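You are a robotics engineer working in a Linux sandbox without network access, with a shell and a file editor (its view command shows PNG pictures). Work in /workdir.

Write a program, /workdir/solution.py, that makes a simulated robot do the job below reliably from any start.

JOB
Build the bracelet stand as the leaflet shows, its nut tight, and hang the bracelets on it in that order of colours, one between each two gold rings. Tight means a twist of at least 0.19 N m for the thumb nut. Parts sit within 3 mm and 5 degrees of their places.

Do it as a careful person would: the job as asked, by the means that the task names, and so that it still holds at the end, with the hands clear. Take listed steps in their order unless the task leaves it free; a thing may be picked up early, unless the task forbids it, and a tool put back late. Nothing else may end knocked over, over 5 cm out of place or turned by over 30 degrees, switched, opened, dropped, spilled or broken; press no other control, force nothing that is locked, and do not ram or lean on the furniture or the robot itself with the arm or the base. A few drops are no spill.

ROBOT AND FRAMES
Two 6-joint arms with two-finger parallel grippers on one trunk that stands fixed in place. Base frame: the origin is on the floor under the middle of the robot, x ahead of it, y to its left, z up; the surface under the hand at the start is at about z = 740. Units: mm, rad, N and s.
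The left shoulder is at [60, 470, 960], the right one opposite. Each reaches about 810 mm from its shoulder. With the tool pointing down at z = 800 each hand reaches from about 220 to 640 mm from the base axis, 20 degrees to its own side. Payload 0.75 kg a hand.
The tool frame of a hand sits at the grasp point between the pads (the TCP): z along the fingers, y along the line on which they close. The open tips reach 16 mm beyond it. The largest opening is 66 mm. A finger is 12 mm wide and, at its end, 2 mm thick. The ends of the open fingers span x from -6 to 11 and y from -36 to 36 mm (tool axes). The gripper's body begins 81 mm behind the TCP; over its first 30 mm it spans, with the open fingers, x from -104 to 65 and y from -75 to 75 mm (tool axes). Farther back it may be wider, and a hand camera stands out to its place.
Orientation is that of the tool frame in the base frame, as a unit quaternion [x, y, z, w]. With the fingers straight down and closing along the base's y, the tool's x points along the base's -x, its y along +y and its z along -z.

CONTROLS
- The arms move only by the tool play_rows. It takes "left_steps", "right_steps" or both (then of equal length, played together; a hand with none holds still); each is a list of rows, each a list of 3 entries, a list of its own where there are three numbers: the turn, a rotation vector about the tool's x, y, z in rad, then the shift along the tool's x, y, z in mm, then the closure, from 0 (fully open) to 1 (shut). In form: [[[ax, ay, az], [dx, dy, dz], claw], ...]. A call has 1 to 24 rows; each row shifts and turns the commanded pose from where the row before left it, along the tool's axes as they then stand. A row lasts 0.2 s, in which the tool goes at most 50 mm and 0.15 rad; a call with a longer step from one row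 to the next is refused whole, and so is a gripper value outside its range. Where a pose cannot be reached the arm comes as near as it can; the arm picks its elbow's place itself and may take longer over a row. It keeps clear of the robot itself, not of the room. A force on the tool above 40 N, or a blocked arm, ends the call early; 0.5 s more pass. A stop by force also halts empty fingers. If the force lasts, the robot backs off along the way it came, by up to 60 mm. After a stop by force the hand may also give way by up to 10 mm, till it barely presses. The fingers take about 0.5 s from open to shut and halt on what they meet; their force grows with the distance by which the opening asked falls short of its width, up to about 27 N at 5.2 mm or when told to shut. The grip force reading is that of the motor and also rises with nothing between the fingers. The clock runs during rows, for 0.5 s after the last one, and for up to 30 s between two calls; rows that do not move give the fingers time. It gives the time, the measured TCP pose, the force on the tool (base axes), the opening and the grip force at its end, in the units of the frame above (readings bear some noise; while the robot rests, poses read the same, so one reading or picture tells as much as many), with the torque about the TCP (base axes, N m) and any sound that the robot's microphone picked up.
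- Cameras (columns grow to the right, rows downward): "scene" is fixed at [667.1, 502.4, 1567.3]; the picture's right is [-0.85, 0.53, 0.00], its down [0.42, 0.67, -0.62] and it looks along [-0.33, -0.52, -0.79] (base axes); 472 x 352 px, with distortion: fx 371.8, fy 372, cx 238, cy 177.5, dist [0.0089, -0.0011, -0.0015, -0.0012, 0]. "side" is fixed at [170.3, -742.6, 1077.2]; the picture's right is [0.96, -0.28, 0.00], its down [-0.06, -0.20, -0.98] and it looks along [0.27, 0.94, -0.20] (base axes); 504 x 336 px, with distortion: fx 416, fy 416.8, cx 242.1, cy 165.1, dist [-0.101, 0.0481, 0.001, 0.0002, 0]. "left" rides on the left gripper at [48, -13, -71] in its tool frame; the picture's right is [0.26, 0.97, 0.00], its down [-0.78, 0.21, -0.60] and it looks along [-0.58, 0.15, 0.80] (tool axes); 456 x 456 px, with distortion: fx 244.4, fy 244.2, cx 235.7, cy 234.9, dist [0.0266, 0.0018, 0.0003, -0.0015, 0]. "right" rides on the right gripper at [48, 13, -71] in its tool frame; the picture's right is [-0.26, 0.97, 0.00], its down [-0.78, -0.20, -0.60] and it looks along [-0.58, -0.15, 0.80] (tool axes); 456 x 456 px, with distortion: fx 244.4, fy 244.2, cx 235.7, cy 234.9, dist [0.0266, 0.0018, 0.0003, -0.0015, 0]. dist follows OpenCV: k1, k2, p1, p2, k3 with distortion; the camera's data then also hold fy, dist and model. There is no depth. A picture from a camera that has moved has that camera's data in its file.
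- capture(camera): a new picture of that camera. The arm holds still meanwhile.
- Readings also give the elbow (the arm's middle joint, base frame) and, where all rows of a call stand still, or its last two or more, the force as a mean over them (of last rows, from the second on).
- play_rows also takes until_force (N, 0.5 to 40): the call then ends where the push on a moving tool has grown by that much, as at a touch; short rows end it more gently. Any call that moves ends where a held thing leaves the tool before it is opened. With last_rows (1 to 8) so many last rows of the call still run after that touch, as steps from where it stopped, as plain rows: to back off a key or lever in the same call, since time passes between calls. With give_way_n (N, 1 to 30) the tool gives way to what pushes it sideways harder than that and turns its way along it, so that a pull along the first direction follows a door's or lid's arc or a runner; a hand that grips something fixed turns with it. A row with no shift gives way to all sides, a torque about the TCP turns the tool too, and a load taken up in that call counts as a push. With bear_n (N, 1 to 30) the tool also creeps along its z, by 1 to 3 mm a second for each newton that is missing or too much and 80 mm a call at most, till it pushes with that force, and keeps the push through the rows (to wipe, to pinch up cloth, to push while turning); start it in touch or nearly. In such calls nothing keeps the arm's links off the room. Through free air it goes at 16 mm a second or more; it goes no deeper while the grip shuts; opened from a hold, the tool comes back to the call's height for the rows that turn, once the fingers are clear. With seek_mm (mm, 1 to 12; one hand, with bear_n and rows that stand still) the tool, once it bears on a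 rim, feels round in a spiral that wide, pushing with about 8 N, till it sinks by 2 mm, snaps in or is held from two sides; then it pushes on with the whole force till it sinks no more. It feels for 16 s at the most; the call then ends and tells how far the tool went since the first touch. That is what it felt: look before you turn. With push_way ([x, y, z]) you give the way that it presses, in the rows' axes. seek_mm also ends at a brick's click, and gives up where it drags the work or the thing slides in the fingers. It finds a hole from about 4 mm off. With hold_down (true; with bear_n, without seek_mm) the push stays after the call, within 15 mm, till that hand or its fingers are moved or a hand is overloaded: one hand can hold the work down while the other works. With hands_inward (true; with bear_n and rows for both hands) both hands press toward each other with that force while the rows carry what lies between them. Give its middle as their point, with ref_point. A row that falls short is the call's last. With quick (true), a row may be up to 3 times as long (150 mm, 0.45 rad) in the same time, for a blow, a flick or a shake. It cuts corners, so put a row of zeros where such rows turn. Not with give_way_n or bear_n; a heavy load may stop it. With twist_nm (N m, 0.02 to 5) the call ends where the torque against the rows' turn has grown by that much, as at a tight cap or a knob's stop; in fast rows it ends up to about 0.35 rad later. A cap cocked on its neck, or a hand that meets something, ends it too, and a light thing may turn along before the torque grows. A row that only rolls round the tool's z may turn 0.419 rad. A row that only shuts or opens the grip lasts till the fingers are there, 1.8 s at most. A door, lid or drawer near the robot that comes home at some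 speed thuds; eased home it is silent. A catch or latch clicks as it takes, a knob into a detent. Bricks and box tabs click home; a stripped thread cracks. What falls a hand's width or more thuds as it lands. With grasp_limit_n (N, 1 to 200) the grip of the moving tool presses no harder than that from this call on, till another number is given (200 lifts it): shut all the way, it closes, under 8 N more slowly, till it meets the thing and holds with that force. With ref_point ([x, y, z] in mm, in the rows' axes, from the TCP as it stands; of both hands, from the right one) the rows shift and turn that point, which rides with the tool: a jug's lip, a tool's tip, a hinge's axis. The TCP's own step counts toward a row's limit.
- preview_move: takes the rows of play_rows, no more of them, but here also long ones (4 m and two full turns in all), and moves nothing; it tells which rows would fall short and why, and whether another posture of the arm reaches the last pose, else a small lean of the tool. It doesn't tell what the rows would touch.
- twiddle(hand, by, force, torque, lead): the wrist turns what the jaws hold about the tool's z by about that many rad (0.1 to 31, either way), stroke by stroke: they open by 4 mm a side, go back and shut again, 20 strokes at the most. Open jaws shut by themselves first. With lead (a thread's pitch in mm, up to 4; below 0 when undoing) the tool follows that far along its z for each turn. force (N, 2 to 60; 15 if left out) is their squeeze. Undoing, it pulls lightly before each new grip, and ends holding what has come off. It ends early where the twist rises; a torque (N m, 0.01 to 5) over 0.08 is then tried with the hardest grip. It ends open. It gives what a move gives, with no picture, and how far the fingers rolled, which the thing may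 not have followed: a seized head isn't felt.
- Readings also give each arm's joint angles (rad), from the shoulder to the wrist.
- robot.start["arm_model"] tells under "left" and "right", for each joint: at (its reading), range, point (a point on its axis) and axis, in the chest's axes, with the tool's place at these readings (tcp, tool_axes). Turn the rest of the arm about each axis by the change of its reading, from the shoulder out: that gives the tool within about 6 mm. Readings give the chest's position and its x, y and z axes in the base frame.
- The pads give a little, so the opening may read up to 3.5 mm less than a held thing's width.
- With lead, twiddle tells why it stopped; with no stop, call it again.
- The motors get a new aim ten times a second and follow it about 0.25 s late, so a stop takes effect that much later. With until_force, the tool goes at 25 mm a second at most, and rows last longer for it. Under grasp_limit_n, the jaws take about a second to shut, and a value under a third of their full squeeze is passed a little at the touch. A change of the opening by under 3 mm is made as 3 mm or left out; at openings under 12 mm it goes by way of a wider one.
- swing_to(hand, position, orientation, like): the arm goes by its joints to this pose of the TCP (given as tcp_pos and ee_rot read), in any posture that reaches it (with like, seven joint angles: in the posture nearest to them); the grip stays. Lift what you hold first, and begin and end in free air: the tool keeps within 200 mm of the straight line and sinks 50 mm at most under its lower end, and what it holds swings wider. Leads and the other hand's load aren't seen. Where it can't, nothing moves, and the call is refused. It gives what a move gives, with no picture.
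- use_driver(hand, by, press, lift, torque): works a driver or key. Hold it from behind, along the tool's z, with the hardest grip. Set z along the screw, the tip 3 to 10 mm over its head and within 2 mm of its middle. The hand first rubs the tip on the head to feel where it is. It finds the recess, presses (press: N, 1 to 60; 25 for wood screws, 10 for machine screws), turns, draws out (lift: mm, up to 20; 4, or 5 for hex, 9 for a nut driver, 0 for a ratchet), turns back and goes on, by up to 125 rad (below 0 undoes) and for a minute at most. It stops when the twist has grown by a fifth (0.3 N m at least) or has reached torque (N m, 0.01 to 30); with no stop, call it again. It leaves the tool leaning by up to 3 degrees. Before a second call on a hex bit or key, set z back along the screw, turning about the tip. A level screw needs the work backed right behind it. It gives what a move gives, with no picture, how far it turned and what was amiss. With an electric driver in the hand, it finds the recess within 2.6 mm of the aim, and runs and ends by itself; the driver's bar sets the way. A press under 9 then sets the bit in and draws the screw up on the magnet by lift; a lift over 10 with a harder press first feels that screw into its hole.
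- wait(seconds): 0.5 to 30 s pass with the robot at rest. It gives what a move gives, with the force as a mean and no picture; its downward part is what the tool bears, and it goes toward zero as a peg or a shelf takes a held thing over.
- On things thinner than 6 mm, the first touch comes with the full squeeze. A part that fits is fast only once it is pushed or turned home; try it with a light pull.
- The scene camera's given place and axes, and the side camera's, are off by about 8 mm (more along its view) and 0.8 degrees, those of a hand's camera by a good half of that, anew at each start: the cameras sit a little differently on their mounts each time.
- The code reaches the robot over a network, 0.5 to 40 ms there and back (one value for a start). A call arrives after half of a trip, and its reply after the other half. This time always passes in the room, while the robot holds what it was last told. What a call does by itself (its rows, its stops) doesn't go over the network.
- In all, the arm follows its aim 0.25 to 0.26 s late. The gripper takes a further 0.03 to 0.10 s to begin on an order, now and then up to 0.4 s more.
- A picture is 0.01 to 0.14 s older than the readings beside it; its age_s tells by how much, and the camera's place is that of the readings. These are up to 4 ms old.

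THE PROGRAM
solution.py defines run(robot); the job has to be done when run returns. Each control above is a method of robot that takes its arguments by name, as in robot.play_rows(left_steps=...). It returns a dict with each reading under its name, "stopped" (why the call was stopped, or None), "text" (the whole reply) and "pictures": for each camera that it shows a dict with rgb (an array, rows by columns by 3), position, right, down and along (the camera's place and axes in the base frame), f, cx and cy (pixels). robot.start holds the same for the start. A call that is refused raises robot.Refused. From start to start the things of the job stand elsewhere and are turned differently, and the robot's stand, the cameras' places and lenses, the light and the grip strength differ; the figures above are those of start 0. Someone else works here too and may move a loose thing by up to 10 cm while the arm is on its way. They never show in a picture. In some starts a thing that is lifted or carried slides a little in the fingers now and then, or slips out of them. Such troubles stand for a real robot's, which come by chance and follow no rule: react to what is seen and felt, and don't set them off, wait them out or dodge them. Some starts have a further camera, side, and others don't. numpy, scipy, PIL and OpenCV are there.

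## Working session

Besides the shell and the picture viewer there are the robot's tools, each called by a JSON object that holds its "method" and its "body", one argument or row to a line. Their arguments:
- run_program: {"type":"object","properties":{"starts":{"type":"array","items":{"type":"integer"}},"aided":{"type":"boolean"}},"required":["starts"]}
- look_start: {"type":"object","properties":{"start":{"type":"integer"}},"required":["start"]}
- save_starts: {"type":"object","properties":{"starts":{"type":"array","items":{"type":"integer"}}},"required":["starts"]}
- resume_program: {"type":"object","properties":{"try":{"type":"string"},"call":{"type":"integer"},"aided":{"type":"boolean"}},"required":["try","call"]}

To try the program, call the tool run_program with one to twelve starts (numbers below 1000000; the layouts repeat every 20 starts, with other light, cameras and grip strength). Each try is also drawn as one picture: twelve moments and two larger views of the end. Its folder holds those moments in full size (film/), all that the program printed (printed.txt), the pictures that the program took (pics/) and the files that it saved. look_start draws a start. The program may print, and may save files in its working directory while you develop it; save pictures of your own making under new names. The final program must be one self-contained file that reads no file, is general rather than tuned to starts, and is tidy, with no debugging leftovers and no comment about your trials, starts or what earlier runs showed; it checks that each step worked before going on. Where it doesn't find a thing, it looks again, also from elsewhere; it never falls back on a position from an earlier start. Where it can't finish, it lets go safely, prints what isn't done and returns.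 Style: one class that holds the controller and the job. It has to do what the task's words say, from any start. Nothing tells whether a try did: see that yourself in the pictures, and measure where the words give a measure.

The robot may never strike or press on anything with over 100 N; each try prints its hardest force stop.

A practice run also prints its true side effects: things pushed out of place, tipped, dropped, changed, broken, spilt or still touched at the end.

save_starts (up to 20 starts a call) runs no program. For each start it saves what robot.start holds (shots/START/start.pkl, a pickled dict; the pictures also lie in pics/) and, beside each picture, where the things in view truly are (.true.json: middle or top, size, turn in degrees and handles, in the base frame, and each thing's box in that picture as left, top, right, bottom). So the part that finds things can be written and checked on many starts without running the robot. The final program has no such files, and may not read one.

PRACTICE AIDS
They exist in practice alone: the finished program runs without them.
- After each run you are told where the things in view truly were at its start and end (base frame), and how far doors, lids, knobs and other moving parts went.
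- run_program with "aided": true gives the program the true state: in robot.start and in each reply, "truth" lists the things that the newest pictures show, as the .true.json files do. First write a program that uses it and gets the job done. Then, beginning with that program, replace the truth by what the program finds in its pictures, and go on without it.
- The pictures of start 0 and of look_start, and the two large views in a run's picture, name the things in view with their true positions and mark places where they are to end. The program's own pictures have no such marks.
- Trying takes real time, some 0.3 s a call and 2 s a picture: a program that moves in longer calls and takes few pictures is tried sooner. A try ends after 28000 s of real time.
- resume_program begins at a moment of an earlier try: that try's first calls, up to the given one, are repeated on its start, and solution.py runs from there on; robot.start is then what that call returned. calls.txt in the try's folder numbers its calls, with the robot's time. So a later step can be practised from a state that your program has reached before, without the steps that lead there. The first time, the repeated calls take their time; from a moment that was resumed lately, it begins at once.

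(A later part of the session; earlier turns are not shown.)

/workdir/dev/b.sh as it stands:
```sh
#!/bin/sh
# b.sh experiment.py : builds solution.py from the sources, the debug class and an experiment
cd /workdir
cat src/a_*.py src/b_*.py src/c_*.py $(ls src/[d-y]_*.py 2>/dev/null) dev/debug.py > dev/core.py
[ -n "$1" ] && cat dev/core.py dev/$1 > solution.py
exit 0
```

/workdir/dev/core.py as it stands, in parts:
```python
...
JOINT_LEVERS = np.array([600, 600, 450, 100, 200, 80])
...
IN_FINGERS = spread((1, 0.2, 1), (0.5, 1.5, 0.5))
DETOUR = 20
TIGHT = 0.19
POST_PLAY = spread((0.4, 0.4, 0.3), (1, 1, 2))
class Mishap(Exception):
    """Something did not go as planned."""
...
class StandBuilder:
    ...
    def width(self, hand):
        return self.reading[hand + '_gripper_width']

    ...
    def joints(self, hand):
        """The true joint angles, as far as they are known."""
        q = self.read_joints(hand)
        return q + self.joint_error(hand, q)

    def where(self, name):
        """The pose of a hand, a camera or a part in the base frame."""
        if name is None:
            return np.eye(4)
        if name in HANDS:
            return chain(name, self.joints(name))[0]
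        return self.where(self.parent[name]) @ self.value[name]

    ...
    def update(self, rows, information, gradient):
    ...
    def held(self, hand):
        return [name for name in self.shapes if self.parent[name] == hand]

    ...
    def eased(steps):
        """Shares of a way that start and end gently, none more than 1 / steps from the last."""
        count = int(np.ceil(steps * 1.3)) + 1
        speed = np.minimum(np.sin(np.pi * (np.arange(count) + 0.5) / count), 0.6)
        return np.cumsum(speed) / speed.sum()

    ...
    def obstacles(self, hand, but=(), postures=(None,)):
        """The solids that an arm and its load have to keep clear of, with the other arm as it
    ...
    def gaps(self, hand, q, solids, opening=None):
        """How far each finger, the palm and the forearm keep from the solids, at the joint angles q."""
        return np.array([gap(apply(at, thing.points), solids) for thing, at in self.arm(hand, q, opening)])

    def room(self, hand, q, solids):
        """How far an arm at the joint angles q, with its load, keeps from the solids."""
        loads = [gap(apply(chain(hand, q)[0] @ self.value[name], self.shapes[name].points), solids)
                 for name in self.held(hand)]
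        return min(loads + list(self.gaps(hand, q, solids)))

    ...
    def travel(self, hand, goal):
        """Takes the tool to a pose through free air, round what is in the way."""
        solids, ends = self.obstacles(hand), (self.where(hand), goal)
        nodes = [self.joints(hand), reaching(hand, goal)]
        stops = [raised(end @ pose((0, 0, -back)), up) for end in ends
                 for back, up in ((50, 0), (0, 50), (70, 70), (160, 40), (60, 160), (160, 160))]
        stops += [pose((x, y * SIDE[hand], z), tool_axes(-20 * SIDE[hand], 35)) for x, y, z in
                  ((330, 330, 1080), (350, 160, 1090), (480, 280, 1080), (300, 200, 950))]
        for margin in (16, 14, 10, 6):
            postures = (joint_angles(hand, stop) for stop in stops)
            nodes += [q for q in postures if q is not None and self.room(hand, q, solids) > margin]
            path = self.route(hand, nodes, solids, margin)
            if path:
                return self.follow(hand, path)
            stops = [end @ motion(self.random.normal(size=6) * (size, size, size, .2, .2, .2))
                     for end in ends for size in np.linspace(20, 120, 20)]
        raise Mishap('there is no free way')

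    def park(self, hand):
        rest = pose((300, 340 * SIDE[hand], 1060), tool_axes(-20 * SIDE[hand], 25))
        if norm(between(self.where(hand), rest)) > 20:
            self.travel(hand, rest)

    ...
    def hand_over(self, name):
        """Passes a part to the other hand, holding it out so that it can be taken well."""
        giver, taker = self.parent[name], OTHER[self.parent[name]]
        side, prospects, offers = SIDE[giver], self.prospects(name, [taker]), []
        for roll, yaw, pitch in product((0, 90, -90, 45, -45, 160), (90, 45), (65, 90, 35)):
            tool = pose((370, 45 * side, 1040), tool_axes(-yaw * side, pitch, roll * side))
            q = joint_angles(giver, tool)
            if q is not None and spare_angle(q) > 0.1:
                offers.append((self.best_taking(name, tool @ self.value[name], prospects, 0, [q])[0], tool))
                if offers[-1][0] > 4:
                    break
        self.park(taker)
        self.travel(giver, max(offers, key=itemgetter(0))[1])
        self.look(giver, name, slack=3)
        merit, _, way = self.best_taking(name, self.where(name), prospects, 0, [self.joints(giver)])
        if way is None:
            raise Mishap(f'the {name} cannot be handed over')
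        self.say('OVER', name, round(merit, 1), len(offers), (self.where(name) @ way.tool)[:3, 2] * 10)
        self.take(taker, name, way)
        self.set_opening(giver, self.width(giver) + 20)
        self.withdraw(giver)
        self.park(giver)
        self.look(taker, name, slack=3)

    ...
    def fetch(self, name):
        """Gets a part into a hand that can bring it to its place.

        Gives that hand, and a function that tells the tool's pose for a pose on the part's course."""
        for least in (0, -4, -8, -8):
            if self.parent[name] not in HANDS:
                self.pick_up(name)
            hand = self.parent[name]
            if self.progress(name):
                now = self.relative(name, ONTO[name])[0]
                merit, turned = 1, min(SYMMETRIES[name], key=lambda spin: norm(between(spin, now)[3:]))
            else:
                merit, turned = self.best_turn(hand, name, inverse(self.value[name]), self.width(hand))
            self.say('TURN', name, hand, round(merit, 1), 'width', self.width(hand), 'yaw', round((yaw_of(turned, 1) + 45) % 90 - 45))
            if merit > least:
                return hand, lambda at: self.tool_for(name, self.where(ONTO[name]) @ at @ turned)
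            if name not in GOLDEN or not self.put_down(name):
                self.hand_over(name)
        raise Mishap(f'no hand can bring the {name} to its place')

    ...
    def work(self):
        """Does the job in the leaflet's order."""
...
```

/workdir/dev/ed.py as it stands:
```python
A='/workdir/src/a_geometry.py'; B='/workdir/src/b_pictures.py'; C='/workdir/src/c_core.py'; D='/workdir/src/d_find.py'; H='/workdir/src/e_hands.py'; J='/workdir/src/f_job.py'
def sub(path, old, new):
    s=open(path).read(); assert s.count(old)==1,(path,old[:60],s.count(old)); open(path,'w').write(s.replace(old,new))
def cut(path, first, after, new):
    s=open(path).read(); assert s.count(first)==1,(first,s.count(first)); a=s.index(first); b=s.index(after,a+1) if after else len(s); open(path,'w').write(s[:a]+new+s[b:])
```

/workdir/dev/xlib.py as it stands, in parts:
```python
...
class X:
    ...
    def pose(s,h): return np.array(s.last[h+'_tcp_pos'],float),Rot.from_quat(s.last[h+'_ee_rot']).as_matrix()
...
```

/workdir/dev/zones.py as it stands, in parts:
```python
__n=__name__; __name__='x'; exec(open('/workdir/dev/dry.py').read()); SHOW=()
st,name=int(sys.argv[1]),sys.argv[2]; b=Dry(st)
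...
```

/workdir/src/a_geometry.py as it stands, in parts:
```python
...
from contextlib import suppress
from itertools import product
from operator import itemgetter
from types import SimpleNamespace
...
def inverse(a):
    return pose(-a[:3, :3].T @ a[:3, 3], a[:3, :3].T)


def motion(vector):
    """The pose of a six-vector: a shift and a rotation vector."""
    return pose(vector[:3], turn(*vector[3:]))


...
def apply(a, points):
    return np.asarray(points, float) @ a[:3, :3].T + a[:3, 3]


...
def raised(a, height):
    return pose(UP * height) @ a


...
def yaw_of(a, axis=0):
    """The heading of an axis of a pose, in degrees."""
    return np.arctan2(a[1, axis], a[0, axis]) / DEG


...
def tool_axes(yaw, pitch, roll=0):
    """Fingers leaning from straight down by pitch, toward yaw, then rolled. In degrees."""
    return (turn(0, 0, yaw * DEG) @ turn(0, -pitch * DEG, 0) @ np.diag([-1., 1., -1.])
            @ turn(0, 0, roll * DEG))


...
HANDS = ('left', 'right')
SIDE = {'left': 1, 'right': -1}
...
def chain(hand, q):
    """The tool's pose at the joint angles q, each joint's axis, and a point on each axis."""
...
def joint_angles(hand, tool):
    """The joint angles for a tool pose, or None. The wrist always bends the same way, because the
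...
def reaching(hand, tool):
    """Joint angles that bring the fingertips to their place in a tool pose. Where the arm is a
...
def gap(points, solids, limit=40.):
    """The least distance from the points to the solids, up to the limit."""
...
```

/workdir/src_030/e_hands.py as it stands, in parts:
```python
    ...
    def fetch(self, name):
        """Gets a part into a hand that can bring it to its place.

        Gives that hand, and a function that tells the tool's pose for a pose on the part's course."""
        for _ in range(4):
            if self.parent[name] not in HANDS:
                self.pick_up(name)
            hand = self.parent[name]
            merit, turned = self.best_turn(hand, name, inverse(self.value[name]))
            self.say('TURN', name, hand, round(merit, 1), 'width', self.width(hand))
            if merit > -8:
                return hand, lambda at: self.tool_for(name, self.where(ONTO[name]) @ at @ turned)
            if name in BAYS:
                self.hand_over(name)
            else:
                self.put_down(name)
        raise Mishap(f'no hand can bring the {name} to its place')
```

```bash
cd /workdir; cat src/f_job.py; cat dev/debug.py; cat dev/x_full.py dev/x_clumsy.py dev/x_res.py
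```

```text
    # ------------------------------------------------------------ the steps

    def insert(self, hand, name, tool, mouth):
        """Feels a held part into its mate with light, circling touches. At the mouth the two just meet."""
        def above(height, aside=(0, 0)):
            return tool(pose((*aside, height)) @ mouth)

        for attempt in range(10):
            for _ in range(4):
                self.move(hand, above(8), step=4, free=not self.touching[hand])
                self.watch(name)
                self.move(hand, above(3.5), step=3)
                self.watch(name)
                if norm(self.offset(name, mouth)[:2]) < 1.3:
                    break
            self.say('HOVER', name, self.P(name, ONTO[name]))
            aside = self.random.normal(size=2) * 0.1 * attempt
            spiral = [above(2.5 - 0.4 * k, aside + 0.12 * k * turn(0, 0, 0.9 * k)[0, :2]) for k in range(17)]
            self.trace(hand, spiral + [above(-5, aside)], free=False)
            self.watch(name)
            self.say('PECK', name, self.P(name, ONTO[name]))
            if self.offset(name, mouth)[2] < -2.2:
                return
        raise Mishap(f'the {name} does not go in')

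    def observe(self, hand, name, tools):
        """Has the free hand watch from the side where a part meets its mate, clear of the poses
        through which the working hand will go."""
        _, target, widest, dip, distance = MOUTHS[name]
        heading = SIDE[hand] * np.clip(90 + SIDE[hand] * yaw_of(tools[0], 2), 20, widest)
        if not self.view(OTHER[hand], apply(self.where(ONTO[name]), target), heading, dip, distance,
                         but=(name, 'post', 'bar'), others=tools):
            self.park(OTHER[hand])
            self.say('NO OBSERVER')
        self.say('OBSERVER', self.where(OTHER[hand])[:3, 3], self.where(OTHER[hand])[:3, 2] * 10)

    def bring(self, name):
        """Fetches a part and starts it onto its mate, while the free hand watches from the side.

        Gives the hand, and the function for the tool's poses."""
        hand, tool = self.fetch(name)
        course, mouth = COURSES[name], MOUTHS[name][0]
        started = self.progress(name)
        if not started:
            self.travel(hand, tool(course[0]))
            self.look(hand, name, slack=3)
        self.observe(hand, name, [tool(at) for at in course[mouth:] + course[:mouth]])
        self.watch(name, slack=3)
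        if not started:
            for at in course[1:mouth]:
                self.move(hand, tool(at), step=5)
                self.watch(name)
            self.insert(hand, name, tool, course[mouth])
        return hand, tool

    def lower(self, name):
        """Takes a part down its course to its seat, and lets it go there."""
        hand, tool = self.bring(name)
        seat = COURSES[name][-1]
        for at in COURSES[name][self.progress(name):-1]:
            self.move(hand, tool(at), step=5, free=False)
            self.watch(name)
        for push in (1, 2, 3, 3):
            self.move(hand, tool(raised(seat, -push)), step=4, free=False)
            self.watch(name)
            self.say('SEAT', name, self.P(name, ONTO[name]))
            if self.offset(name, seat)[2] < 2:
                break
        self.release(hand, name, ONTO[name])
        self.watch(name)
        self.withdraw(hand)
        self.watch(name)
        self.say('LEFT', name, self.P(name, ONTO[name]))

    def seated(self, name):
        return self.parent[name] not in HANDS and norm(self.offset(name, COURSES[name][-1])) < 3.5

    def mount(self, name):
        """Puts the post into the foot, or the sleeve or the bar onto the post."""
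        if not self.seated(name):
            self.lower(name)
        if not self.seated(name):
            raise Lost(name)
        self.settle(name)

    def settle(self, name):
        """From now on a part is known to be in its seat, but for the play of the joints."""
        rest = COURSES[name][-1]
        self.add(name, rest, POST_PLAY if name == 'post' else spread(0.4, 1), ONTO[name])
        if name == 'post':
            self.seats = {'post': (rest, POST_PLAY)}
        if name == 'bar':
            lever = adjoint(inverse(rest))
            self.seats = {'bar': (self.seats['post'][0] @ rest, lever @ POST_PLAY @ lever.T),
                          'post': (inverse(rest), spread((0.5, 0.5, 0.1), (0.1, 0.1, 2)))}
            self.attach('sleeve', 'foot')
            self.add('bar', *self.seats['bar'], 'foot')
            self.add('post', *self.seats['post'], 'bar')

    def start_nut(self, name):
        """Sets the nut on its stud and gives it a first turn."""
        hand, tool = self.bring(name)
        self.trace(hand, [tool(pose((0, 0, 32.5)) @ spun(-70 * share)) for share in self.eased(9)], free=False)
        self.watch(name)
        self.release(hand, name, 'bar')
        self.withdraw(hand)
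        self.watch(name)
        self.say('LEFT', name, self.P(name, ONTO[name]))
        if not self.progress(name):
            raise Lost(name)

    def nut_tool(self, yaw, pitch):
        """The tool pose with the fingertips a little past the middle of the nut on its stud."""
        return pose(self.where('nut')[:3, 3]) @ pinching((0, 0, 4), yaw, pitch) @ pose((0, 0, 5.5))

    def attend_nut(self):
        """Puts the hand that can turn farthest round the nut, and has the other watch.

        Gives that hand, the first and the last yaw of its clockwise stroke, and its pitch."""
        strokes = []
        for hand, pitch in product(HANDS, (50, 56, 62)):
            solids, first = self.obstacles(hand, but=('nut', 'post'), postures=()), None
            for yaw in range(130, -131, -5):
                if self.merit(hand, [self.nut_tool(yaw + 5, pitch), self.nut_tool(yaw, pitch)], 44, solids) < 3:
                    first = None
                else:
                    first = yaw + 5 if first is None else first
                    strokes.append((hand, first, yaw, pitch))
        if not strokes:
            raise Mishap('no hand can get at the nut')
        hand, first, last, pitch = max(strokes, key=lambda s: min(s[1] - s[2], 115) - s[3] / 2)
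        self.say('STROKE', hand, first, last, pitch)
        tools = [self.nut_tool(first + (last - first) * share, pitch) for share in (0.5, 0, 0.25, 0.75, 1)]
        self.observe(hand, 'nut', tools)
        self.set_opening(hand, 44)
        self.travel(hand, tools[0] @ pose((0, 0, -40)))
        for distance in (20, 0):
            self.watch('nut')
            self.move(hand, self.nut_tool((first + last) / 2, pitch) @ pose((0, 0, -distance)), step=6)
        return hand, first, last, pitch

    def swing(self, hand, yaw, pitch, step=7.5, **options):
        """Turns a hand about the nut, by up to step degrees to a row."""
        along = self.where(hand)[:3, 2]
        now = np.array([np.arctan2(along[1], along[0]), np.arccos(-along[2])]) / DEG
        way = (yaw, pitch) - now
        self.trace(hand, [self.nut_tool(*now + way * share) for share in self.eased(norm(way) / step)], **options)

    def grip_nut(self, hand, yaw, pitch):
        """Swings the open fingers round the nut to a yaw, and shuts them."""
        height = max(self.value['nut'][2, 3] - 0.2, NUT_SEAT)
        self.add('nut', pose((0, 0, height)), spread((0.6, 0.6, 0.3), 1), 'bar')
        self.swing(hand, yaw, pitch)
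        self.look(OTHER[hand], 'nut', slack=0.5)
        self.close_in(hand, 'nut', lambda: self.nut_tool(yaw, pitch))
        self.set_opening(hand, 0)
        if self.width(hand) < 15:
            raise Lost('nut')

    def let_nut_go(self, hand):
        self.set_opening(hand, 44)
        self.shake_up(hand)

    def stroke(self, hand, first, last, pitch, limit):
        """Grips the nut, turns it and lets it go. Tells whether its twist reached the limit."""
        self.grip_nut(hand, first, pitch)
        try:
            self.swing(hand, last, pitch, (first - last) / 15, free=False, twist_nm=limit)
        except Mishap as stop:
            if 'torque grew' not in str(stop) and 'left the tool' not in str(stop):
                raise
        reached = 'torque grew' in str(self.reading['stopped'])
        self.let_nut_go(hand)
        return reached

    def tighten(self, name):
        """Runs the nut down in long strokes, then turns it slowly till it has twice withstood the twist
        that is asked for. The joints' friction comes on top of the limit, so it may be lowered a little
        where the fingers have been slipping for long."""
        if self.parent[name] in HANDS or not self.progress(name):
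            self.start_nut(name)
        self.attach(name, 'bar')
        hand, first, last, pitch = self.attend_nut()
        middle, slow, withstood = (first + last) / 2, 0, 0
        for _ in range(3000 // (first - last) + 16):
            if self.value[name][2, 3] > NUT_SEAT + 0.6:
                reached = self.stroke(hand, first, last, pitch, TIGHT)
            else:
                slow += 1
                limit = np.interp(slow, (9, 14), (TIGHT, 0.15))
                reached = self.stroke(hand, min(middle + 30, first), max(middle - 30, last), pitch, limit)
            withstood += reached and self.value[name][2, 3] < NUT_SEAT + 1
            self.say('stroke', reached, slow, self.P(name, 'bar')[2], self.P('bar', 'foot')[5], self.P('foot', 'board')[5], self.T())
            if withstood == 2:
                return self.straighten(hand, middle, pitch)
        raise Mishap('the nut is not tight')

    def askew(self):
        """How far the stand leans or is twisted within the play of its joints. 1 is too much."""
        error = between(self.seats['bar'][0], self.value['bar'])
        return max(norm(error[:2]) / 1.6, abs(error[5]) / DEG / 2)

    def straighten(self, hand, yaw, pitch):
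        """Sets the stand upright and square by its nut, round which the open fingers are."""
        for _ in range(3):
            self.watch('nut')
            self.say('ASKEW', self.P('bar', 'foot'))
            if self.askew() < 1:
                break
            self.grip_nut(hand, yaw, pitch)
            for _ in range(3):
                self.watch('nut')
                if self.askew() > 0.4:
                    upright = self.where('foot') @ self.seats['bar'][0]
                    self.move(hand, upright @ self.relative(hand, 'bar')[0], step=2, free=False)
            self.let_nut_go(hand)
        self.withdraw(hand)

    def misplaced(self, name):
        """How far a bracelet is off the middle of its bay, or off square. 1 is too much."""
        skew = np.arccos(min(abs(self.relative(name, 'bar')[0][1, 1]), 1)) / DEG
        return max(norm(self.offset(name, COURSES[name][-1])) / 2.7, skew / 4.3)

    def thread(self, name):
        """Leads a bracelet along the bar to its bay, and lets it down there."""
        hand, tool = self.fetch(name)
        course = COURSES[name]
        started = self.progress(name)
        if not started:
            self.travel(hand, tool(course[0]))
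        for at in course[max(started, 1):-1]:
            self.look(hand, name, slack=2)
            self.move(hand, tool(at), step=6)
        self.close_in(hand, name, lambda: tool(course[-2]))
        self.move(hand, tool(course[-1]), step=3, free=False)
        self.look(hand, name, slack=2)
        self.release(hand, name, 'bar')
        self.withdraw(hand)
        seen = self.look(hand, name, slack=3)[name]
        self.say('HUNG', name, seen, self.offset(name, course[-1]), self.skew(name), self.P('bar', 'foot')[5], self.T(name))
        if not seen:
            raise Lost(name)
        if norm(self.offset(name, course[-1])) > 8:
            raise Mishap(f'the {name} bracelet does not hang in its bay')

    def hang(self, name):
        for _ in range(3):
            self.thread(name)
            if self.misplaced(name) < 1:
                return

    def check(self, _):
        """Looks the finished stand over from both sides, and puts right what has shifted."""
        for hand in HANDS:
            self.view(hand, apply(self.where('bar'), corners(10, 110, 30)), -45 * SIDE[hand], 25, 260, but=self.shapes)
        for hand in HANDS:
            self.look(hand, *BAYS, slack=2)
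        self.say('CHECK', self.P('bar', 'foot'), [(self.offset(name, COURSES[name][-1]).round(1).tolist(), self.skew(name)) for name in BAYS])
        for name in BAYS:
            if self.misplaced(name) > 1.1:
                self.thread(name)
        if self.askew() > 1:
            hand, first, last, pitch = self.attend_nut()
            self.straighten(hand, (first + last) / 2, pitch)

    # ------------------------------------------------------------ seeing it through

    def clear_off(self):
        """Opens the empty hands, draws them back from whatever is near, and parks them."""
        empty = [hand for hand in HANDS if not self.held(hand)]
        for hand in empty:
            self.set_opening(hand, max(self.opening[hand], self.width(hand) + 20))
            if self.room(hand, self.joints(hand), self.obstacles(hand)) < 15:
                with suppress(Mishap):
                    self.withdraw(hand)
        for hand in empty:
            with suppress(Mishap):
                self.park(hand)

    def recover(self, lost):
        """Takes stock after a mishap: of what the hands hold, and of the thing lost, if any.

        A part that gives trouble again while on its mate is let go there, to be taken afresh."""
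        self.clear_off()
        for hand in HANDS:
            for name in self.held(hand):
                self.look(hand, name, slack=3)
                self.refit(name)
                if len(self.troubles) > 1 and self.progress(name):
                    self.let_go()
                    lost = name
        if lost in ('board', 'foot'):
            self.find_base(lost, self.value[lost])
        elif lost and self.parent[lost] not in HANDS:
            self.search(lost)

    def persist(self, step, name):
        """Tries a step till it has worked, with a new look at things after each mishap."""
        self.troubles = []
        while len(self.troubles) < 8:
            try:
                if self.troubles:
                    self.recover(getattr(self.troubles[-1], 'lost', None))
                for part in self.done + [name]:
                    if part in COURSES and part not in self.shapes:
                        self.search(part)
                return step(name)
            except (Mishap, np.linalg.LinAlgError) as trouble:
                self.troubles.append(trouble)
                self.say('TROUBLE', name, trouble, [f.name + ':' + str(f.lineno) for f in traceback.extract_tb(trouble.__traceback__)][1:])
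                self.mark(f'trouble_{name}{len(self.troubles)}')
        raise Mishap(self.troubles[-1])

    def let_go(self):
        """Empties the hands without dropping anything, and takes them clear."""
        for hand in HANDS:
            for name in self.held(hand):
                with suppress(Mishap):
                    if self.progress(name):
                        self.release(hand, name, ONTO[name])
                    else:
                        self.clear_off()
                        self.put_down(name)
        with suppress(Mishap):
            self.clear_off()

    def work(self):
        """Does the job in the leaflet's order."""
        steps = [(self.survey, 'board', 'finding the parts'),
                 *[(self.mount, name, f'mounting the {name}') for name in ('post', 'sleeve', 'bar')],
                 (self.tighten, 'nut', 'screwing the nut tight'),
                 *[(self.hang, name, f'hanging the {name} bracelet') for name in BAYS],
                 (self.check, 'foot', 'looking the stand over')]
        try:
            for step, name, _ in steps[len(self.done):]:
                self.persist(step, name)
                self.done.append(name)
                self.mark(name)
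        except Mishap as trouble:
            left = ', '.join(words for _, _, words in steps[len(self.done):])
            print(f'Stopped: {trouble}. Not done: {left}.')
        self.let_go()

# ---- development only
import zlib, pickle, time, traceback, os
T0=time.time()
np.set_printoptions(linewidth=200,suppress=True,precision=1)
def overlay(b,picture,fits):
    im=picture['rgb'].copy(); im=cv2.resize(im,None,fx=2,fy=2,interpolation=cv2.INTER_CUBIC); y=14
    for name,fit in fits:
        if name!='fingers' and name in b.shapes:
            at=b.relative(name,picture['camera'])[0]
            P=b.visible_contour(picture,name,at,b.screen(name,picture['camera']))[0]
            for u in project(picture,apply(at,P))*2+.5: cv2.circle(im,(int(round(u[0])),int(round(u[1]))),1,(0,255,0) if fit and fit.share>.42 else (255,0,0),-1)
        if fit: cv2.putText(im,'%s %.2f n%d s%.0f'%(name,fit.share,fit.count,getattr(fit,'surprise',0)),(4,y),0,.55,(255,255,0),1); y+=18
    return im
class Counted:
    def __init__(s,robot): s.r=robot; s.start=robot.start; s.calls=0; s.Refused=robot.Refused
    def __getattr__(s,n):
        def f(**k):
            s.calls+=1; return getattr(s.r,n)(**k)
        return f
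def resume(robot,path):
    st=pickle.load(open(os.path.dirname(path)+'/start.pkl','rb')); d=pickle.loads(zlib.decompress(open(path,'rb').read())); b=object.__new__(Debug); b.__dict__.update(d)
    b.shapes={n:SHAPES[n] for n in d['names']}; b.fits=[]; b.pic=None; b.moves=[]; b.t0=time.process_time()
    b.robot=Counted(robot); b.robot.start=st; b.robot.calls=d['calls']
    print('resumed at',d['calls'],b.reading['clock'],robot.start.get('clock')); return b
class Debug(StandBuilder):
    loud=False; cap=2200; real=6000
    def mark(s,name):
        s.flush(); s.calls=s.robot.calls; s.say('MARK',name,'call',s.calls); open(name+'.mark','wb').write(zlib.compress(s.state()))
        if not os.path.exists('start.pkl'): pickle.dump(s.robot.start,open('start.pkl','wb'))
    def __init__(s,robot):
        if hasattr(robot,'Refused'): robot=Counted(robot)
        s.n=0; s.fits=[]; s.pic=None; s.truth={}; s.moves=[]; s.t0=time.process_time(); s.keep=True
        super().__init__(robot)
        for o in robot.start.get('truth',[]): s.truth[o['name']]=o
    def say(s,*a):
        s.note(*a)
        if s.loud or a[0] in ('LOST','TROUBLE'): print('[%6.1f]'%s.reading['clock'],*a)
    def note(s,*a): print('[%6.1f]'%s.reading['clock'],*a,file=open('log.txt','a'))
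    def note_fit(s,picture,name,fit): s.fits.append((name,fit))
    def state(s): return pickle.dumps({k:v for k,v in s.__dict__.items() if k not in('robot','fits','pic','moves','shapes','reading','picture')}|{'troubles':[],'names':list(s.shapes),'reading':{k:v for k,v in s.reading.items() if k!='pictures'}})
    def flush(s):
        if s.pic is not None:
            cv2.imwrite('o%03d.jpg'%s.n,overlay(s,s.pic,s.fits)[...,::-1],[cv2.IMWRITE_JPEG_QUALITY,60])
            s.note('  pic',s.n,s.pic['camera'][:5],' '.join('%s:%.2f/%d/%.0f,%.0f'%(n,f.share,f.count,getattr(f,'surprise',0),getattr(f,'surprise2',0)) for n,f in s.fits if f))
        s.pic=None; s.fits=[]
    def capture(s,camera):
        if s.reading['clock']>s.cap or time.time()-T0>s.real: raise TimeoutError('cap')
        s.flush(); r=s.robot.capture(camera=camera); s.n+=1
        s.pic=dict(r['pictures'][camera],camera=camera+' camera'); s.truths=r.get('truth') or []
        for o in s.truths: s.truth[o['name']]=o
        if s.keep: pickle.dump((dict(s.pic,rgb=cv2.imencode('.jpg',s.pic['rgb'],[cv2.IMWRITE_JPEG_QUALITY,97,cv2.IMWRITE_JPEG_SAMPLING_FACTOR,cv2.IMWRITE_JPEG_SAMPLING_FACTOR_444])[1]),zlib.compress(s.state(),1),s.truths),open('p%03d.pkl'%s.n,'wb'))
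        return s.pic
    def look(s,hand,*a,**k):
        r=super().look(hand,*a,**k); s.flush(); return r
    def play(s,hand,rows,**o):
        s.flush()
        try: super().play(hand,rows,**o)
        finally:
            t=s.reading['text']
            for line in t.split('\n'):
                if not line.startswith(('left_','right_','clock','chest','stops so far','left joints allow','right joints allow')): s.say('  TEXT',line)
    def follow(s,hand,path,**o):
        e=super().follow(hand,path,**o); q=s.read_joints(hand); d=chain(hand,q)[0][:3,3]-chain(hand,q-e)[0][:3,3]
        s.moves.append((hand,q,e,o)); s.note('  move',hand[0],len(path),s.where(hand)[:3,3].round(),'e',(e*1000).round(),d,'F',s.reading[hand+'_force']); return e
    def P(s,n,base): return np.round(between(np.eye(4),s.relative(n,base)[0])/[1,1,1,DEG,DEG,DEG],2).tolist()
    def skew(s,n):
        a=s.relative(n,'bar')[0][:3,1]; a=a*np.sign(a[1]); return [round(float(-a[0]/DEG),1),round(float(a[2]/DEG),1)]
    def T(s,n=None):
        T=s.reading.get('truth') or getattr(s,'truths',[])
        if not T: return ''
        if n:
            o=min((o for o in T if o['name']=='bead bracelet'),key=lambda o:norm(o['centre']-s.where(n)[:3,3]),default={}); return 'true',o.get('centre'),o.get('yaw'),o.get('tilt'),s.truth.get('velvet bar',{}).get('yaw')
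        return 'true',[s.truth.get(n,{}).get('yaw') for n in('thumb nut','velvet bar','square post','marble foot')]
    def cheat(s):
        B=np.array(s.truth['bracelet board']['centre']); s.add('board',pose((B[0],B[1],752)),spread((3,3,1),(.1,.1,.5)),None,SHAPES['board'])
        for n,p in ON_BOARD.items(): s.add(n,pose(p),spread((1,1,.2),(.3,.3,1)),'board',SHAPES[n])
        for n,t in (('sleeve','square sleeve'),('nut','thumb nut')):
            o=s.truth[t]; s.add(n,inverse(s.where('board'))@pose(o['centre'],turn(0,0,o['yaw']*DEG)),spread((2,2,.5),(1,1,3)),'board',SHAPES[n])
        for n,y in zip(('blue','red','green','yellow','purple','orange'),SLOTS): s.add(n,pose((RACK_X,y,40)),spread((1.5,1,1),(3,8,2)),'board',SHAPES[n])
    def show(s,*names,base='board'):
        for n in names: s.say(n,'in',base,np.round(between(np.eye(4),s.relative(n,base)[0])/[1,1,1,DEG,DEG,DEG],2).tolist(),'sd',np.round(np.sqrt(np.diag(s.doubt(n,base)))/[1,1,1,DEG,DEG,DEG],2).tolist())
def restore(path,cls=None):
    pic,state,truth=pickle.load(open(path,'rb')); pic['rgb']=cv2.imdecode(pic['rgb'],1); d=pickle.loads(zlib.decompress(state)); b=object.__new__(cls or Debug); b.__dict__.update(d)
    b.shapes={n:SHAPES[n] for n in d['names']}; b.fits=[]; b.pic=None; b.truths=truth
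    return b,pic

def begin(robot):
    b=Debug(robot)
    for h in HANDS: b.find_fingers(dict(robot.start['pictures'][h],camera=h+' camera'))
    b.capture('scene'); b.pic=None
    b.cheat(); return b
def trial(b,job):
    try: job(b)
    except SystemError: print('enough')
    except Exception as e: print('FAILED',repr(e),[f.name+':'+str(f.lineno) for f in traceback.extract_tb(e.__traceback__)])
    b.flush(); pickle.dump(b.moves,open('moves.pkl','wb')); print('cpu',time.process_time()-b.t0)
def survey(b):
    B=b.where('board')
    for h in HANDS: b.look(h)
    for h in HANDS:
        b.view(h,apply(B,[(20,100*SIDE[h],20)]),-35*SIDE[h],55,290)
        b.view(h,apply(B,[(60,30*SIDE[h],20)]),-45*SIDE[h],35,220)
        b.park(h)
def resume_snap(robot,path):
    calls=int([l for l in open(os.path.dirname(path)+'/calls.txt') if 'capture' in l][int(path[-7:-4])-1].split()[0])
    b,pic=restore(path); b.moves=[]; b.t0=time.process_time(); b.robot=Counted(robot); b.robot.start=pickle.load(open(os.path.dirname(path)+'/start.pkl','rb')); b.robot.calls=calls
    print('resumed at',calls,b.reading['clock'],robot.start.get('clock')); return b
def run(robot): trial(Debug(robot),lambda b:b.work())
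class Clumsy(Debug):
    cap=3000
    def follow(s,hand,path,**o):
        for name in s.held(hand):
            if name in s.plan:
                s.plan[name]-=len(path)
                if s.plan[name]<0:
                    k=max(1,len(path)+s.plan.pop(name)); super().follow(hand,path[:k],**o)
                    print('DROP',name,np.round(s.P(name,'board')[:3])); s.say('DROP',name,s.P(name,'board'))
                    s.robot.play_rows(**{hand+'_steps':[[[0,0,0],[0,0,0],1-min(s.width(hand)+12,66)/66]]*5})
                    s.set_opening(hand,0); path=path[k:] or path[-1:]
        return super().follow(hand,path,**o)
    def persist(s,step,name):
        if not s.plan: raise SystemError('enough')
        super().persist(step,name)
    def say(s,*a):
        s.note(*a)
        if a[0]=='TROUBLE': print('[%d]'%s.reading['clock'],a[2],a[3][-3:])
PLANS=[('nut','green','yellow')]
def run(robot):
    b=Clumsy(robot); r=np.random.default_rng(int(abs(robot.start['left_tcp_pos'][0])*10)+SEED)
    b.plan={n:int(r.integers(3,35 if n=='nut' else 110)) for n in PLANS[r.integers(len(PLANS))]}; print(b.plan)
    trial(b,lambda b:b.work())
SEED=1
import sys
src=open('/workdir/dev/x_clumsy.py').read()
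run,mark,name,step=sys.argv[1:5]
src=src[:src.index('def run(')]+f'''def run(robot):
    b=resume(robot,'/workdir/runs/{run}/{mark}.mark'); b.__class__=Clumsy; b.plan={{}}
    def again(name,first=[1]):
        if first: first.pop(); raise Lost(name)
        b.{step}(name)
    trial(b,lambda b:Debug.persist(b,again,'{name}'))
'''
open('/workdir/solution.py','w').write(open('/workdir/dev/core.py').read()+src)
```

```bash
cd /workdir; cat dev/dry.py; ls dev; ls runs | tail -40; ls shots | head -30
```

```text
import sys,json,glob
exec(open('/workdir/dev/core.py').read())
def truth(s):
    T={}
    for f in glob.glob(f'/workdir/shots/{s}/**/*.true.json',recursive=True):
        d=json.load(open(f)); d=d if isinstance(d,list) else d.get('things',d)
        for o in d: T[o['name']]=o
    return T
def true_rest(T,n,B):
    o=T[n]; p=np.array(o['centre'])-B; tilt=o.get('tilt',0)*DEG
    bey=board_edge(*p[:2]); out=np.array([np.sign(p[0]),0,0] if bey==abs(p[0])-140 else [0,np.sign(p[1]),0])
    return pose(p,turn(*np.cross(UP,out)*tilt))@spun(o['yaw'])
class Dry(Debug):
    def __init__(s,start):
        st=pickle.load(open(f'/workdir/shots/{start}/start.pkl','rb')); s.out=[]
        super().__init__(SimpleNamespace(start=st)); s.reading=dict(st); s.TT=truth(start); s.rows=0; s.want={}
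        B=np.array(s.TT['bracelet board']['centre']); B[2]=752
        s.add('board',pose(B),spread(1,1),None,SHAPES['board']); s.site=s.where('board')
        for n,p in ON_BOARD.items(): s.add(n,pose(p),spread(1,1),'board',SHAPES[n])
        for n,t in (('sleeve','square sleeve'),('nut','thumb nut')): s.add(n,true_rest(s.TT,t,B),spread(1,1),'board',SHAPES[n])
        for n,y in zip(('blue','red','green','yellow','purple','orange'),SLOTS): s.add(n,pose((RACK_X,y,40)),RACKED,'board',SHAPES[n])
    def mark(s,n): pass
    def say(s,*a):
        if a[0] in SHOW: print('    ',*a)
    def look(s,hand,*names,slack=1): s.picture=None; return {n:True for n in names}
    def spot(s,p,n): return True
    def take(s,hand,name,way): s.want[hand]=way.width; super().take(hand,name,way)
    def set_opening(s,hand,o,**k): s.opening[hand]=o; s.reading[hand+'_gripper_width']=o or s.want.get(hand,26)-1
    def grip_nut(s,hand,*a):
        s.value['nut'][2,3]=28; s.want[hand]=26; super().grip_nut(hand,*a)
    def follow(s,hand,path,free=True,**o):
        s.rows+=len(path); q=path[-1]*JOINT_SIGNS[hand]; s.reading[hand+'_joint angles']=np.insert(q,2,0)
        s.reading['stopped']='torque grew' if 'twist_nm' in o else None
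        if 'twist_nm' in o: raise Mishap('torque grew')
    def recover(s,t): raise Mishap('dry')
    def T(s,n=None): return ''
    def insert(s,hand,name,tool,mouth): s.move(hand,tool(raised(mouth,4)),tool(raised(mouth,-5)))
SHOW=('TROUBLE','NO OBSERVER','PUT','PICK','TURN','OVER','STROKE')
if __name__=='__main__':
  for st in map(int,sys.argv[1:]):
    b=Dry(st); t=time.process_time(); print('start',st,b.site[:3,3])
    try:
        for h in HANDS: b.park(h)
        b.done.append('board') or b.work() if not os.environ.get("SL") else (b.mount("post"),b.mount("sleeve"))
    except Mishap as e: print('  FAILED',e)
    print('  rows',b.rows,'cpu %.0f'%(time.process_time()-t))
at3.pkl
b.sh
core.py
debug.py
drops.py
dry.py
dsum.py
e1.py
e2.py
e3.py
e4.py
ed.py
f1.py
f2.py
f3.py
fit0.py
g1.py
g2.py
g3.py
g4.py
hunt.py
kin.py
lg.sh
mont.py
prep.py
pv.py
rounds.py
t1.py
t10.py
t11.py
t12.py
t13.py
t14.py
t15.py
t16.py
t17.py
t18.py
t2.py
t3.py
t4.py
t5.py
t6.py
t7.py
t8.py
t9.py
vis0.py
x2.py
x_all.py
x_br.py
x_clumsy.py
x_drop.py
x_full.py
x_nut.py
x_post.py
x_prev.py
x_r.py
x_res.py
x_sl.py
x_sv.py
xlib.py
zones.py
zoom.py
039_start47
039_start48
039_start49
039_start50
039_start51
040_start0
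040_start1
040_start11
040_start12
040_start18
040_start3
040_start5
040_start7
040_start8
040_start9
041_start41
041_start46
041_start48
041_start50
042_start0
042_start1
042_start10
042_start2
042_start3
042_start6
042_start7
042_start9
043_start0
043_start1
043_start10
043_start3
043_start6
043_start9
044_start0
045_start3
046_start1
046_start12
046_start15
046_start2
046_start7
0
1
10
11
12
13
14
15
16
17
18
19
2
3
4
5
6
7
8
9
```

```bash
cd /workdir; cp -r src src_046; python - <<'E'
exec(open('dev/ed.py').read())
sub(H,"self.say('TURN', name, hand, round(merit, 1), 'width', self.width(hand), 'yaw', round((yaw_of(turned, 1) + 45) % 90 - 45))","self.say('TURN', name, hand, round(merit, 1), 'width', self.width(hand))")
E
cat > dev/carry.py <<'E'
import sys
src=open('/workdir/dev/dry.py').read(); exec(src[:src.index("if __name__")])
SHOW=('TROUBLE','NO OBSERVER','PUT')
class Carry(Dry):
    def follow(s,hand,path,**o):
        for n in s.held(hand):
            for q in path: s.tr.setdefault(n,[]).append((inverse(s.site)@chain(hand,q)[0]@s.value[n])[:3,3])
        return super().follow(hand,path,**o)
    def hand_over(s,n):
        s.over.append(n); super().hand_over(n)
    def say(s,*a):
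        if a[0]=='OVER': s.over[-1]+=':%.0f/%d'%(a[2],a[3])
        super().say(*a)
for st in map(int,sys.argv[1:]):
    b=Carry(st); b.tr={}; b.over=[]; t=time.process_time(); print('start',st,b.site[:3,3])
    for h in HANDS: b.park(h)
    b.done.append('board'); b.work()
    print('  ',b.over)
    print('  ',' '.join('%s n%d x%.0f z%.0f out%d|'%(n[:3],len(p),np.min(p,0)[0],np.max(p,0)[2],(np.array(p)[:,0]<-150).sum()) for n,p in b.tr.items()))
    print('   rows',b.rows,'cpu %.0f'%(time.process_time()-t))
E
sh dev/b.sh; cd v; (python ../dev/carry.py 0 7 > c0.txt 2>&1 & python ../dev/carry.py 1 6 > c1.txt 2>&1; wait); cat c0.txt c1.txt
```

```text
start 0 [435.  35. 752.]
   ['green:13/1', 'yellow:13/1', 'blue:13/1', 'orange:13/1']
   pos n39 x60 z51 out0| sle n113 x-6 z271 out0| bar n58 x-105 z278 out0| nut n71 x60 z253 out0| gre n112 x-150 z365 out1| yel n110 x-160 z349 out7| blu n105 x-150 z349 out1| ora n100 x-160 z349 out4| pur n45 x-8 z161 out0| red n46 x-8 z161 out0|
   rows 2114 cpu 39
start 7 [485.  85. 752.]
   ['green:12/1', 'blue:13/1', 'orange:12/1']
   pos n45 x60 z51 out0| sle n85 x60 z271 out0| bar n59 x-105 z278 out0| nut n73 x60 z276 out0| gre n115 x-312 z300 out15| yel n96 x-115 z300 out0| blu n101 x-207 z419 out9| ora n93 x-263 z401 out8| pur n43 x-8 z161 out0| red n47 x-8 z161 out0|
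   rows 2143 cpu 34
start 1 [535.  35. 752.]
   ['green:12/1', 'yellow:13/1', 'blue:13/1', 'orange:13/1']
   pos n42 x60 z51 out0| sle n98 x-165 z252 out18| bar n62 x-105 z274 out0| nut n82 x-59 z373 out0| gre n106 x-322 z401 out26| yel n102 x-322 z321 out19| blu n97 x-302 z321 out22| ora n90 x-322 z321 out16| pur n43 x-8 z161 out0| red n46 x-8 z161 out0|
   rows 2200 cpu 31
start 6 [435.  85. 752.]
   ['orange:13/1']
   pos n41 x60 z51 out0| sle n88 x60 z271 out0| bar n59 x-105 z278 out0| nut n67 x60 z253 out0| gre n106 x-65 z300 out0| yel n96 x-65 z300 out0| blu n96 x-65 z264 out0| ora n95 x-118 z349 out0| pur n45 x-8 z161 out0| red n47 x-8 z161 out0|
   rows 1927 cpu 38
```

```bash
cd /workdir; python - <<'E'
exec(open('dev/ed.py').read())
cut(C,"    def room(self, hand, q, solids):","    def park(self, hand):",'''    def room(self, hand, q, solids, brink=-np.inf):
        """How far an arm at the joint angles q and its load keep from the solids, and how far the
        load keeps behind a brink across the board's front."""
        rooms = list(self.gaps(hand, q, solids))
        for name in self.held(hand):
            at = chain(hand, q)[0] @ self.value[name]
            rooms += [gap(apply(at, self.shapes[name].points), solids),
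                      (inverse(self.site) @ at)[0, 3] - brink]
        return min(rooms)

    def route(self, nodes, room, margin):
        """The shortest way in joint space from the first posture to the second, by way of others, on
        which the function room stays above the margin. Near its ends it may be as tight as they are."""
        rooms = [room(q) for q in nodes[:2]]
        lengths = norm((np.array(nodes)[:, None] - nodes) * JOINT_LEVERS, axis=2)
        costs, checked = lengths + 60, set()

        def clear(a, b):
            for share in self.random.permutation(np.linspace(0, 1, int(lengths[a, b] / 18) + 2)):
                ends = [rooms[k] - 2 + 0.1 * lengths[a, b] * far
                        for k, far in ((a, share), (b, 1 - share)) if k < 2]
                if room(nodes[a] + share * (nodes[b] - nodes[a])) < min([margin] + ends):
                    return False
            return True

        while True:
            previous = dijkstra(costs, indices=1, return_predecessors=True)[1]
            if previous[0] < 0:
                return None
            legs = [(0, previous[0])]
            while legs[-1][1] != 1:
                legs.append((legs[-1][1], previous[legs[-1][1]]))
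            blocked = next((leg for leg in legs if leg not in checked and not clear(*leg)), None)
            if blocked is None:
                return [nodes[a] + share * (nodes[b] - nodes[a]) for a, b in legs
                        for share in self.eased(lengths[a, b] / 38)]
            checked.update(legs[:legs.index(blocked)])
            costs[blocked] = costs[blocked[::-1]] = np.inf

    def travel(self, hand, goal):
        """Takes the tool to a pose through free air, round what is in the way. If it can be done,
        a load stays well over the table, in case it slips."""
        solids, ends, side = self.obstacles(hand), (self.where(hand), goal), SIDE[hand]
        nodes = [self.joints(hand), reaching(hand, goal)]
        stops = [raised(end @ pose((0, 0, -back)), up) for end in ends
                 for back, up in ((50, 0), (0, 50), (70, 70), (160, 40), (60, 160), (160, 160))]
        stops += [pose((x, y * side, z), tool_axes(-20 * side, 35)) for x, y, z in
                  ((330, 330, 1080), (350, 160, 1090), (480, 280, 1080), (300, 200, 950))]
        stops += [self.site @ pose((-50, 230 * side, z), tool_axes(-yaw * side, pitch))
                  for z, yaw, pitch in ((170, 20, 35), (270, 20, 70), (270, 60, 60))]
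        for margin, brink in ((16, BRINK), (14, BRINK), (14, -np.inf), (10, -np.inf), (6, -np.inf)):
            room = partial(self.room, hand, solids=solids, brink=brink)
            postures = (joint_angles(hand, stop) for stop in stops)
            nodes += [q for q in postures if q is not None and self.room(hand, q, solids) > margin]
            path = self.route(nodes[:2] + [q for q in nodes[2:] if room(q) > margin], room, margin)
            if path:
                return self.follow(hand, path)
            stops = [end @ motion(self.random.normal(size=6) * (size, size, size, .2, .2, .2))
                     for end in ends for size in np.linspace(20, 120, 20)]
        raise Mishap('there is no free way')

''')
sub(C,"DETOUR = 20\n","BRINK = -150\nDETOUR = 20\n")
sub(A,"from itertools import product\n","from functools import partial\nfrom itertools import product\n")
sub(H,"tool = pose((370, 45 * side, 1040), tool_axes(-yaw * side, pitch, roll * side))","tool = pose((self.site[0, 3] - 65, 45 * side, 1040), tool_axes(-yaw * side, pitch, roll * side))")
E
sh dev/b.sh; cd v; (python ../dev/carry.py 0 7 > c0.txt 2>&1 & python ../dev/carry.py 1 6 > c1.txt 2>&1; wait); cat c0.txt c1.txt
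```

```text
start 0 [435.  35. 752.]
   ['green:13/1', 'yellow:13/1', 'blue:13/1', 'orange:13/1']
   pos n39 x60 z51 out0| sle n113 x-6 z271 out0| bar n58 x-105 z278 out0| nut n71 x60 z253 out0| gre n112 x-97 z437 out0| yel n114 x-123 z437 out0| blu n107 x-123 z437 out0| ora n102 x-114 z437 out0| pur n45 x-8 z161 out0| red n46 x-8 z161 out0|
   rows 2121 cpu 43
start 7 [485.  85. 752.]
   ['green:13/1', 'blue:13/1', 'orange:12/1']
   pos n45 x60 z51 out0| sle n85 x60 z271 out0| bar n59 x-105 z278 out0| nut n73 x60 z276 out0| gre n114 x-117 z365 out0| yel n96 x-115 z300 out0| blu n109 x-117 z316 out0| ora n103 x-132 z401 out0| pur n43 x-8 z161 out0| red n47 x-8 z161 out0|
   rows 2169 cpu 39
start 1 [535.  35. 752.]
   ['green:13/1', 'yellow:13/1', 'blue:13/1', 'orange:13/1']
   pos n42 x60 z51 out0| sle n96 x-165 z252 out15| bar n62 x-105 z274 out0| nut n82 x-59 z373 out0| gre n113 x-123 z290 out0| yel n113 x-123 z290 out0| blu n108 x-123 z316 out0| ora n106 x-123 z290 out0| pur n43 x-8 z161 out0| red n46 x-8 z161 out0|
   rows 2285 cpu 36
start 6 [435.  85. 752.]
   ['orange:13/1']
   pos n41 x60 z51 out0| sle n88 x60 z271 out0| bar n59 x-105 z278 out0| nut n67 x60 z253 out0| gre n106 x-65 z300 out0| yel n96 x-65 z300 out0| blu n96 x-65 z264 out0| ora n95 x-117 z349 out0| pur n45 x-8 z161 out0| red n47 x-8 z161 out0|
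   rows 1925 cpu 42
```

```bash
cd /workdir; python - <<'E'
exec(open('dev/ed.py').read())
cut(C,"    def room(self, hand, q, solids, brink","    def route(self",'''    def room(self, hand, q, solids, wary=False):
        """How far an arm at the joint angles q and its load keep from the solids. If wary, the load
        also has to keep low and well over the table, in case it slips."""
        rooms = list(self.gaps(hand, q, solids))
        for name in self.held(hand):
            at = chain(hand, q)[0] @ self.value[name]
            rooms.append(gap(apply(at, self.shapes[name].points), solids))
            if wary:
                x, _, z = apply(inverse(self.site), at[:3, 3])
                rooms += [x + 150, 350 - z]
        return min(rooms)

''')
sub(C,'''round what is in the way. If it can be done,
        a load stays well over the table, in case it slips."""''','''round what is in the way."""''')
sub(C,'''        for margin, brink in ((16, BRINK), (14, BRINK), (14, -np.inf), (10, -np.inf), (6, -np.inf)):
            room = partial(self.room, hand, solids=solids, brink=brink)
''','''        for margin, wary in ((16, True), (14, True), (14, False), (10, False), (6, False)):
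            room = partial(self.room, hand, solids=solids, wary=wary)
''')
sub(C,"BRINK = -150\n","")
E
sh dev/b.sh; cd v; (python ../dev/carry.py 0 7 9 2 3 4 5 > c0.txt 2>&1 & python ../dev/carry.py 1 6 8 10 16 18 11 > c1.txt 2>&1; wait); cat c0.txt c1.txt
```

```text
start 0 [435.  35. 752.]
   ['green:13/1', 'yellow:13/1', 'blue:13/1', 'orange:13/1']
   pos n39 x60 z51 out0| sle n113 x-6 z271 out0| bar n58 x-105 z278 out0| nut n71 x60 z253 out0| gre n115 x-72 z290 out0| yel n116 x-123 z300 out0| blu n110 x-123 z300 out0| ora n104 x-114 z290 out0| pur n45 x-8 z161 out0| red n46 x-8 z161 out0|
   rows 2131 cpu 42
start 7 [485.  85. 752.]
   ['green:13/1', 'blue:13/1', 'orange:12/1']
   pos n45 x60 z51 out0| sle n85 x60 z271 out0| bar n59 x-105 z278 out0| nut n73 x60 z276 out0| gre n116 x-117 z290 out0| yel n96 x-115 z300 out0| blu n109 x-117 z316 out0| ora n114 x-115 z306 out0| pur n43 x-8 z161 out0| red n47 x-8 z161 out0|
   rows 2182 cpu 34
start 9 [485.  35. 752.]
     PUT sleeve 7.550727547634516 [-95.2 252.8   8. ]
   ['green:13/1', 'yellow:12/1', 'blue:13/1', 'orange:12/1']
   pos n62 x42 z286 out0| sle n147 x-116 z252 out0| bar n60 x-105 z278 out0| nut n74 x60 z276 out0| gre n115 x-117 z290 out0| yel n133 x-133 z316 out0| blu n110 x-130 z290 out0| ora n121 x-129 z316 out0| pur n43 x-8 z161 out0| red n46 x-8 z161 out0|
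   rows 2369 cpu 41
start 2 [435.  35. 752.]
     PUT sleeve 11.737045616189492 [-107.9  264.1    8. ]
   ['green:13/1', 'yellow:13/1', 'blue:13/1', 'orange:13/1']
   pos n39 x60 z51 out0| sle n153 x-108 z310 out0| bar n58 x-105 z278 out0| nut n70 x60 z253 out0| gre n115 x-72 z290 out0| yel n116 x-123 z300 out0| blu n110 x-123 z300 out0| ora n104 x-114 z290 out0| pur n45 x-8 z161 out0| red n46 x-8 z161 out0|
   rows 2242 cpu 46
start 3 [435.  35. 752.]
   ['green:13/1', 'yellow:13/1', 'blue:13/1', 'orange:13/1']
   pos n39 x60 z51 out0| sle n106 x57 z271 out0| bar n58 x-105 z278 out0| nut n71 x60 z253 out0| gre n115 x-72 z290 out0| yel n116 x-123 z300 out0| blu n110 x-123 z300 out0| ora n104 x-114 z290 out0| pur n45 x-8 z161 out0| red n46 x-8 z161 out0|
   rows 2116 cpu 39
start 4 [435.  35. 752.]
     PUT sleeve 7.348461719077372 [-101.4  192.6    8. ]
   ['green:13/1', 'yellow:13/1', 'blue:13/1', 'orange:13/1']
   pos n39 x60 z51 out0| sle n150 x-102 z252 out0| bar n58 x-105 z278 out0| nut n72 x60 z253 out0| gre n115 x-72 z290 out0| yel n116 x-123 z300 out0| blu n110 x-123 z300 out0| ora n104 x-114 z290 out0| pur n45 x-8 z161 out0| red n46 x-8 z161 out0|
   rows 2227 cpu 47
start 5 [535.  35. 752.]
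   ['green:13/1', 'yellow:13/1', 'blue:13/1', 'orange:13/1']
   pos n42 x60 z51 out0| sle n114 x-22 z252 out0| bar n62 x-105 z274 out0| nut n86 x60 z302 out0| gre n113 x-123 z290 out0| yel n113 x-123 z290 out0| blu n108 x-123 z316 out0| ora n106 x-123 z290 out0| pur n43 x-8 z161 out0| red n46 x-8 z161 out0|
   rows 2253 cpu 33
start 1 [535.  35. 752.]
   ['green:13/1', 'yellow:13/1', 'blue:13/1', 'orange:13/1']
   pos n42 x60 z51 out0| sle n96 x-165 z252 out15| bar n62 x-105 z274 out0| nut n97 x-52 z313 out0| gre n113 x-123 z290 out0| yel n113 x-123 z290 out0| blu n108 x-123 z316 out0| ora n106 x-123 z290 out0| pur n43 x-8 z161 out0| red n46 x-8 z161 out0|
   rows 2300 cpu 35
start 6 [435.  85. 752.]
   ['orange:13/1']
   pos n41 x60 z51 out0| sle n88 x60 z271 out0| bar n59 x-105 z278 out0| nut n67 x60 z253 out0| gre n106 x-65 z300 out0| yel n96 x-65 z300 out0| blu n96 x-65 z264 out0| ora n97 x-89 z290 out0| pur n45 x-8 z161 out0| red n47 x-8 z161 out0|
   rows 1927 cpu 38
start 8 [435.  35. 752.]
   ['green:13/1', 'yellow:13/1', 'blue:13/1', 'orange:13/1']
   pos n39 x60 z51 out0| sle n90 x60 z271 out0| bar n58 x-105 z278 out0| nut n71 x60 z253 out0| gre n115 x-72 z290 out0| yel n116 x-123 z300 out0| blu n110 x-123 z300 out0| ora n104 x-114 z290 out0| pur n45 x-8 z161 out0| red n46 x-8 z161 out0|
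   rows 2096 cpu 38
start 10 [435.  35. 752.]
     PUT sleeve 10.264187151867096 [ -95.  -249.1    8. ]
   ['green:13/1', 'yellow:13/1', 'blue:13/1', 'orange:13/1']
   pos n39 x60 z51 out0| sle n174 x-97 z256 out0| bar n58 x-105 z278 out0| nut n70 x60 z253 out0| gre n115 x-72 z290 out0| yel n116 x-123 z300 out0| blu n110 x-123 z300 out0| ora n104 x-114 z290 out0| pur n45 x-8 z161 out0| red n46 x-8 z161 out0|
   rows 2230 cpu 44
start 16 [535.  35. 752.]
   ['green:13/1', 'yellow:13/1', 'blue:13/1', 'orange:13/1']
   pos n42 x60 z51 out0| sle n97 x-164 z252 out15| bar n62 x-105 z274 out0| nut n86 x60 z302 out0| gre n113 x-123 z290 out0| yel n113 x-123 z290 out0| blu n108 x-123 z316 out0| ora n106 x-123 z290 out0| pur n43 x-8 z161 out0| red n46 x-8 z161 out0|
   rows 2240 cpu 31
start 18 [435.  85. 752.]
   ['orange:13/1']
   pos n41 x60 z51 out0| sle n101 x60 z271 out0| bar n59 x-105 z278 out0| nut n67 x60 z253 out0| gre n106 x-65 z300 out0| yel n96 x-65 z300 out0| blu n96 x-65 z264 out0| ora n97 x-89 z290 out0| pur n45 x-8 z161 out0| red n47 x-8 z161 out0|
   rows 1961 cpu 38
start 11 [435.  35. 752.]
   ['green:13/1', 'yellow:13/1', 'blue:13/1', 'orange:13/1']
   pos n39 x60 z51 out0| sle n112 x-8 z310 out0| bar n58 x-105 z278 out0| nut n71 x60 z253 out0| gre n115 x-72 z290 out0| yel n116 x-123 z300 out0| blu n110 x-123 z300 out0| ora n104 x-114 z290 out0| pur n45 x-8 z161 out0| red n46 x-8 z161 out0|
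   rows 2129 cpu 41
```

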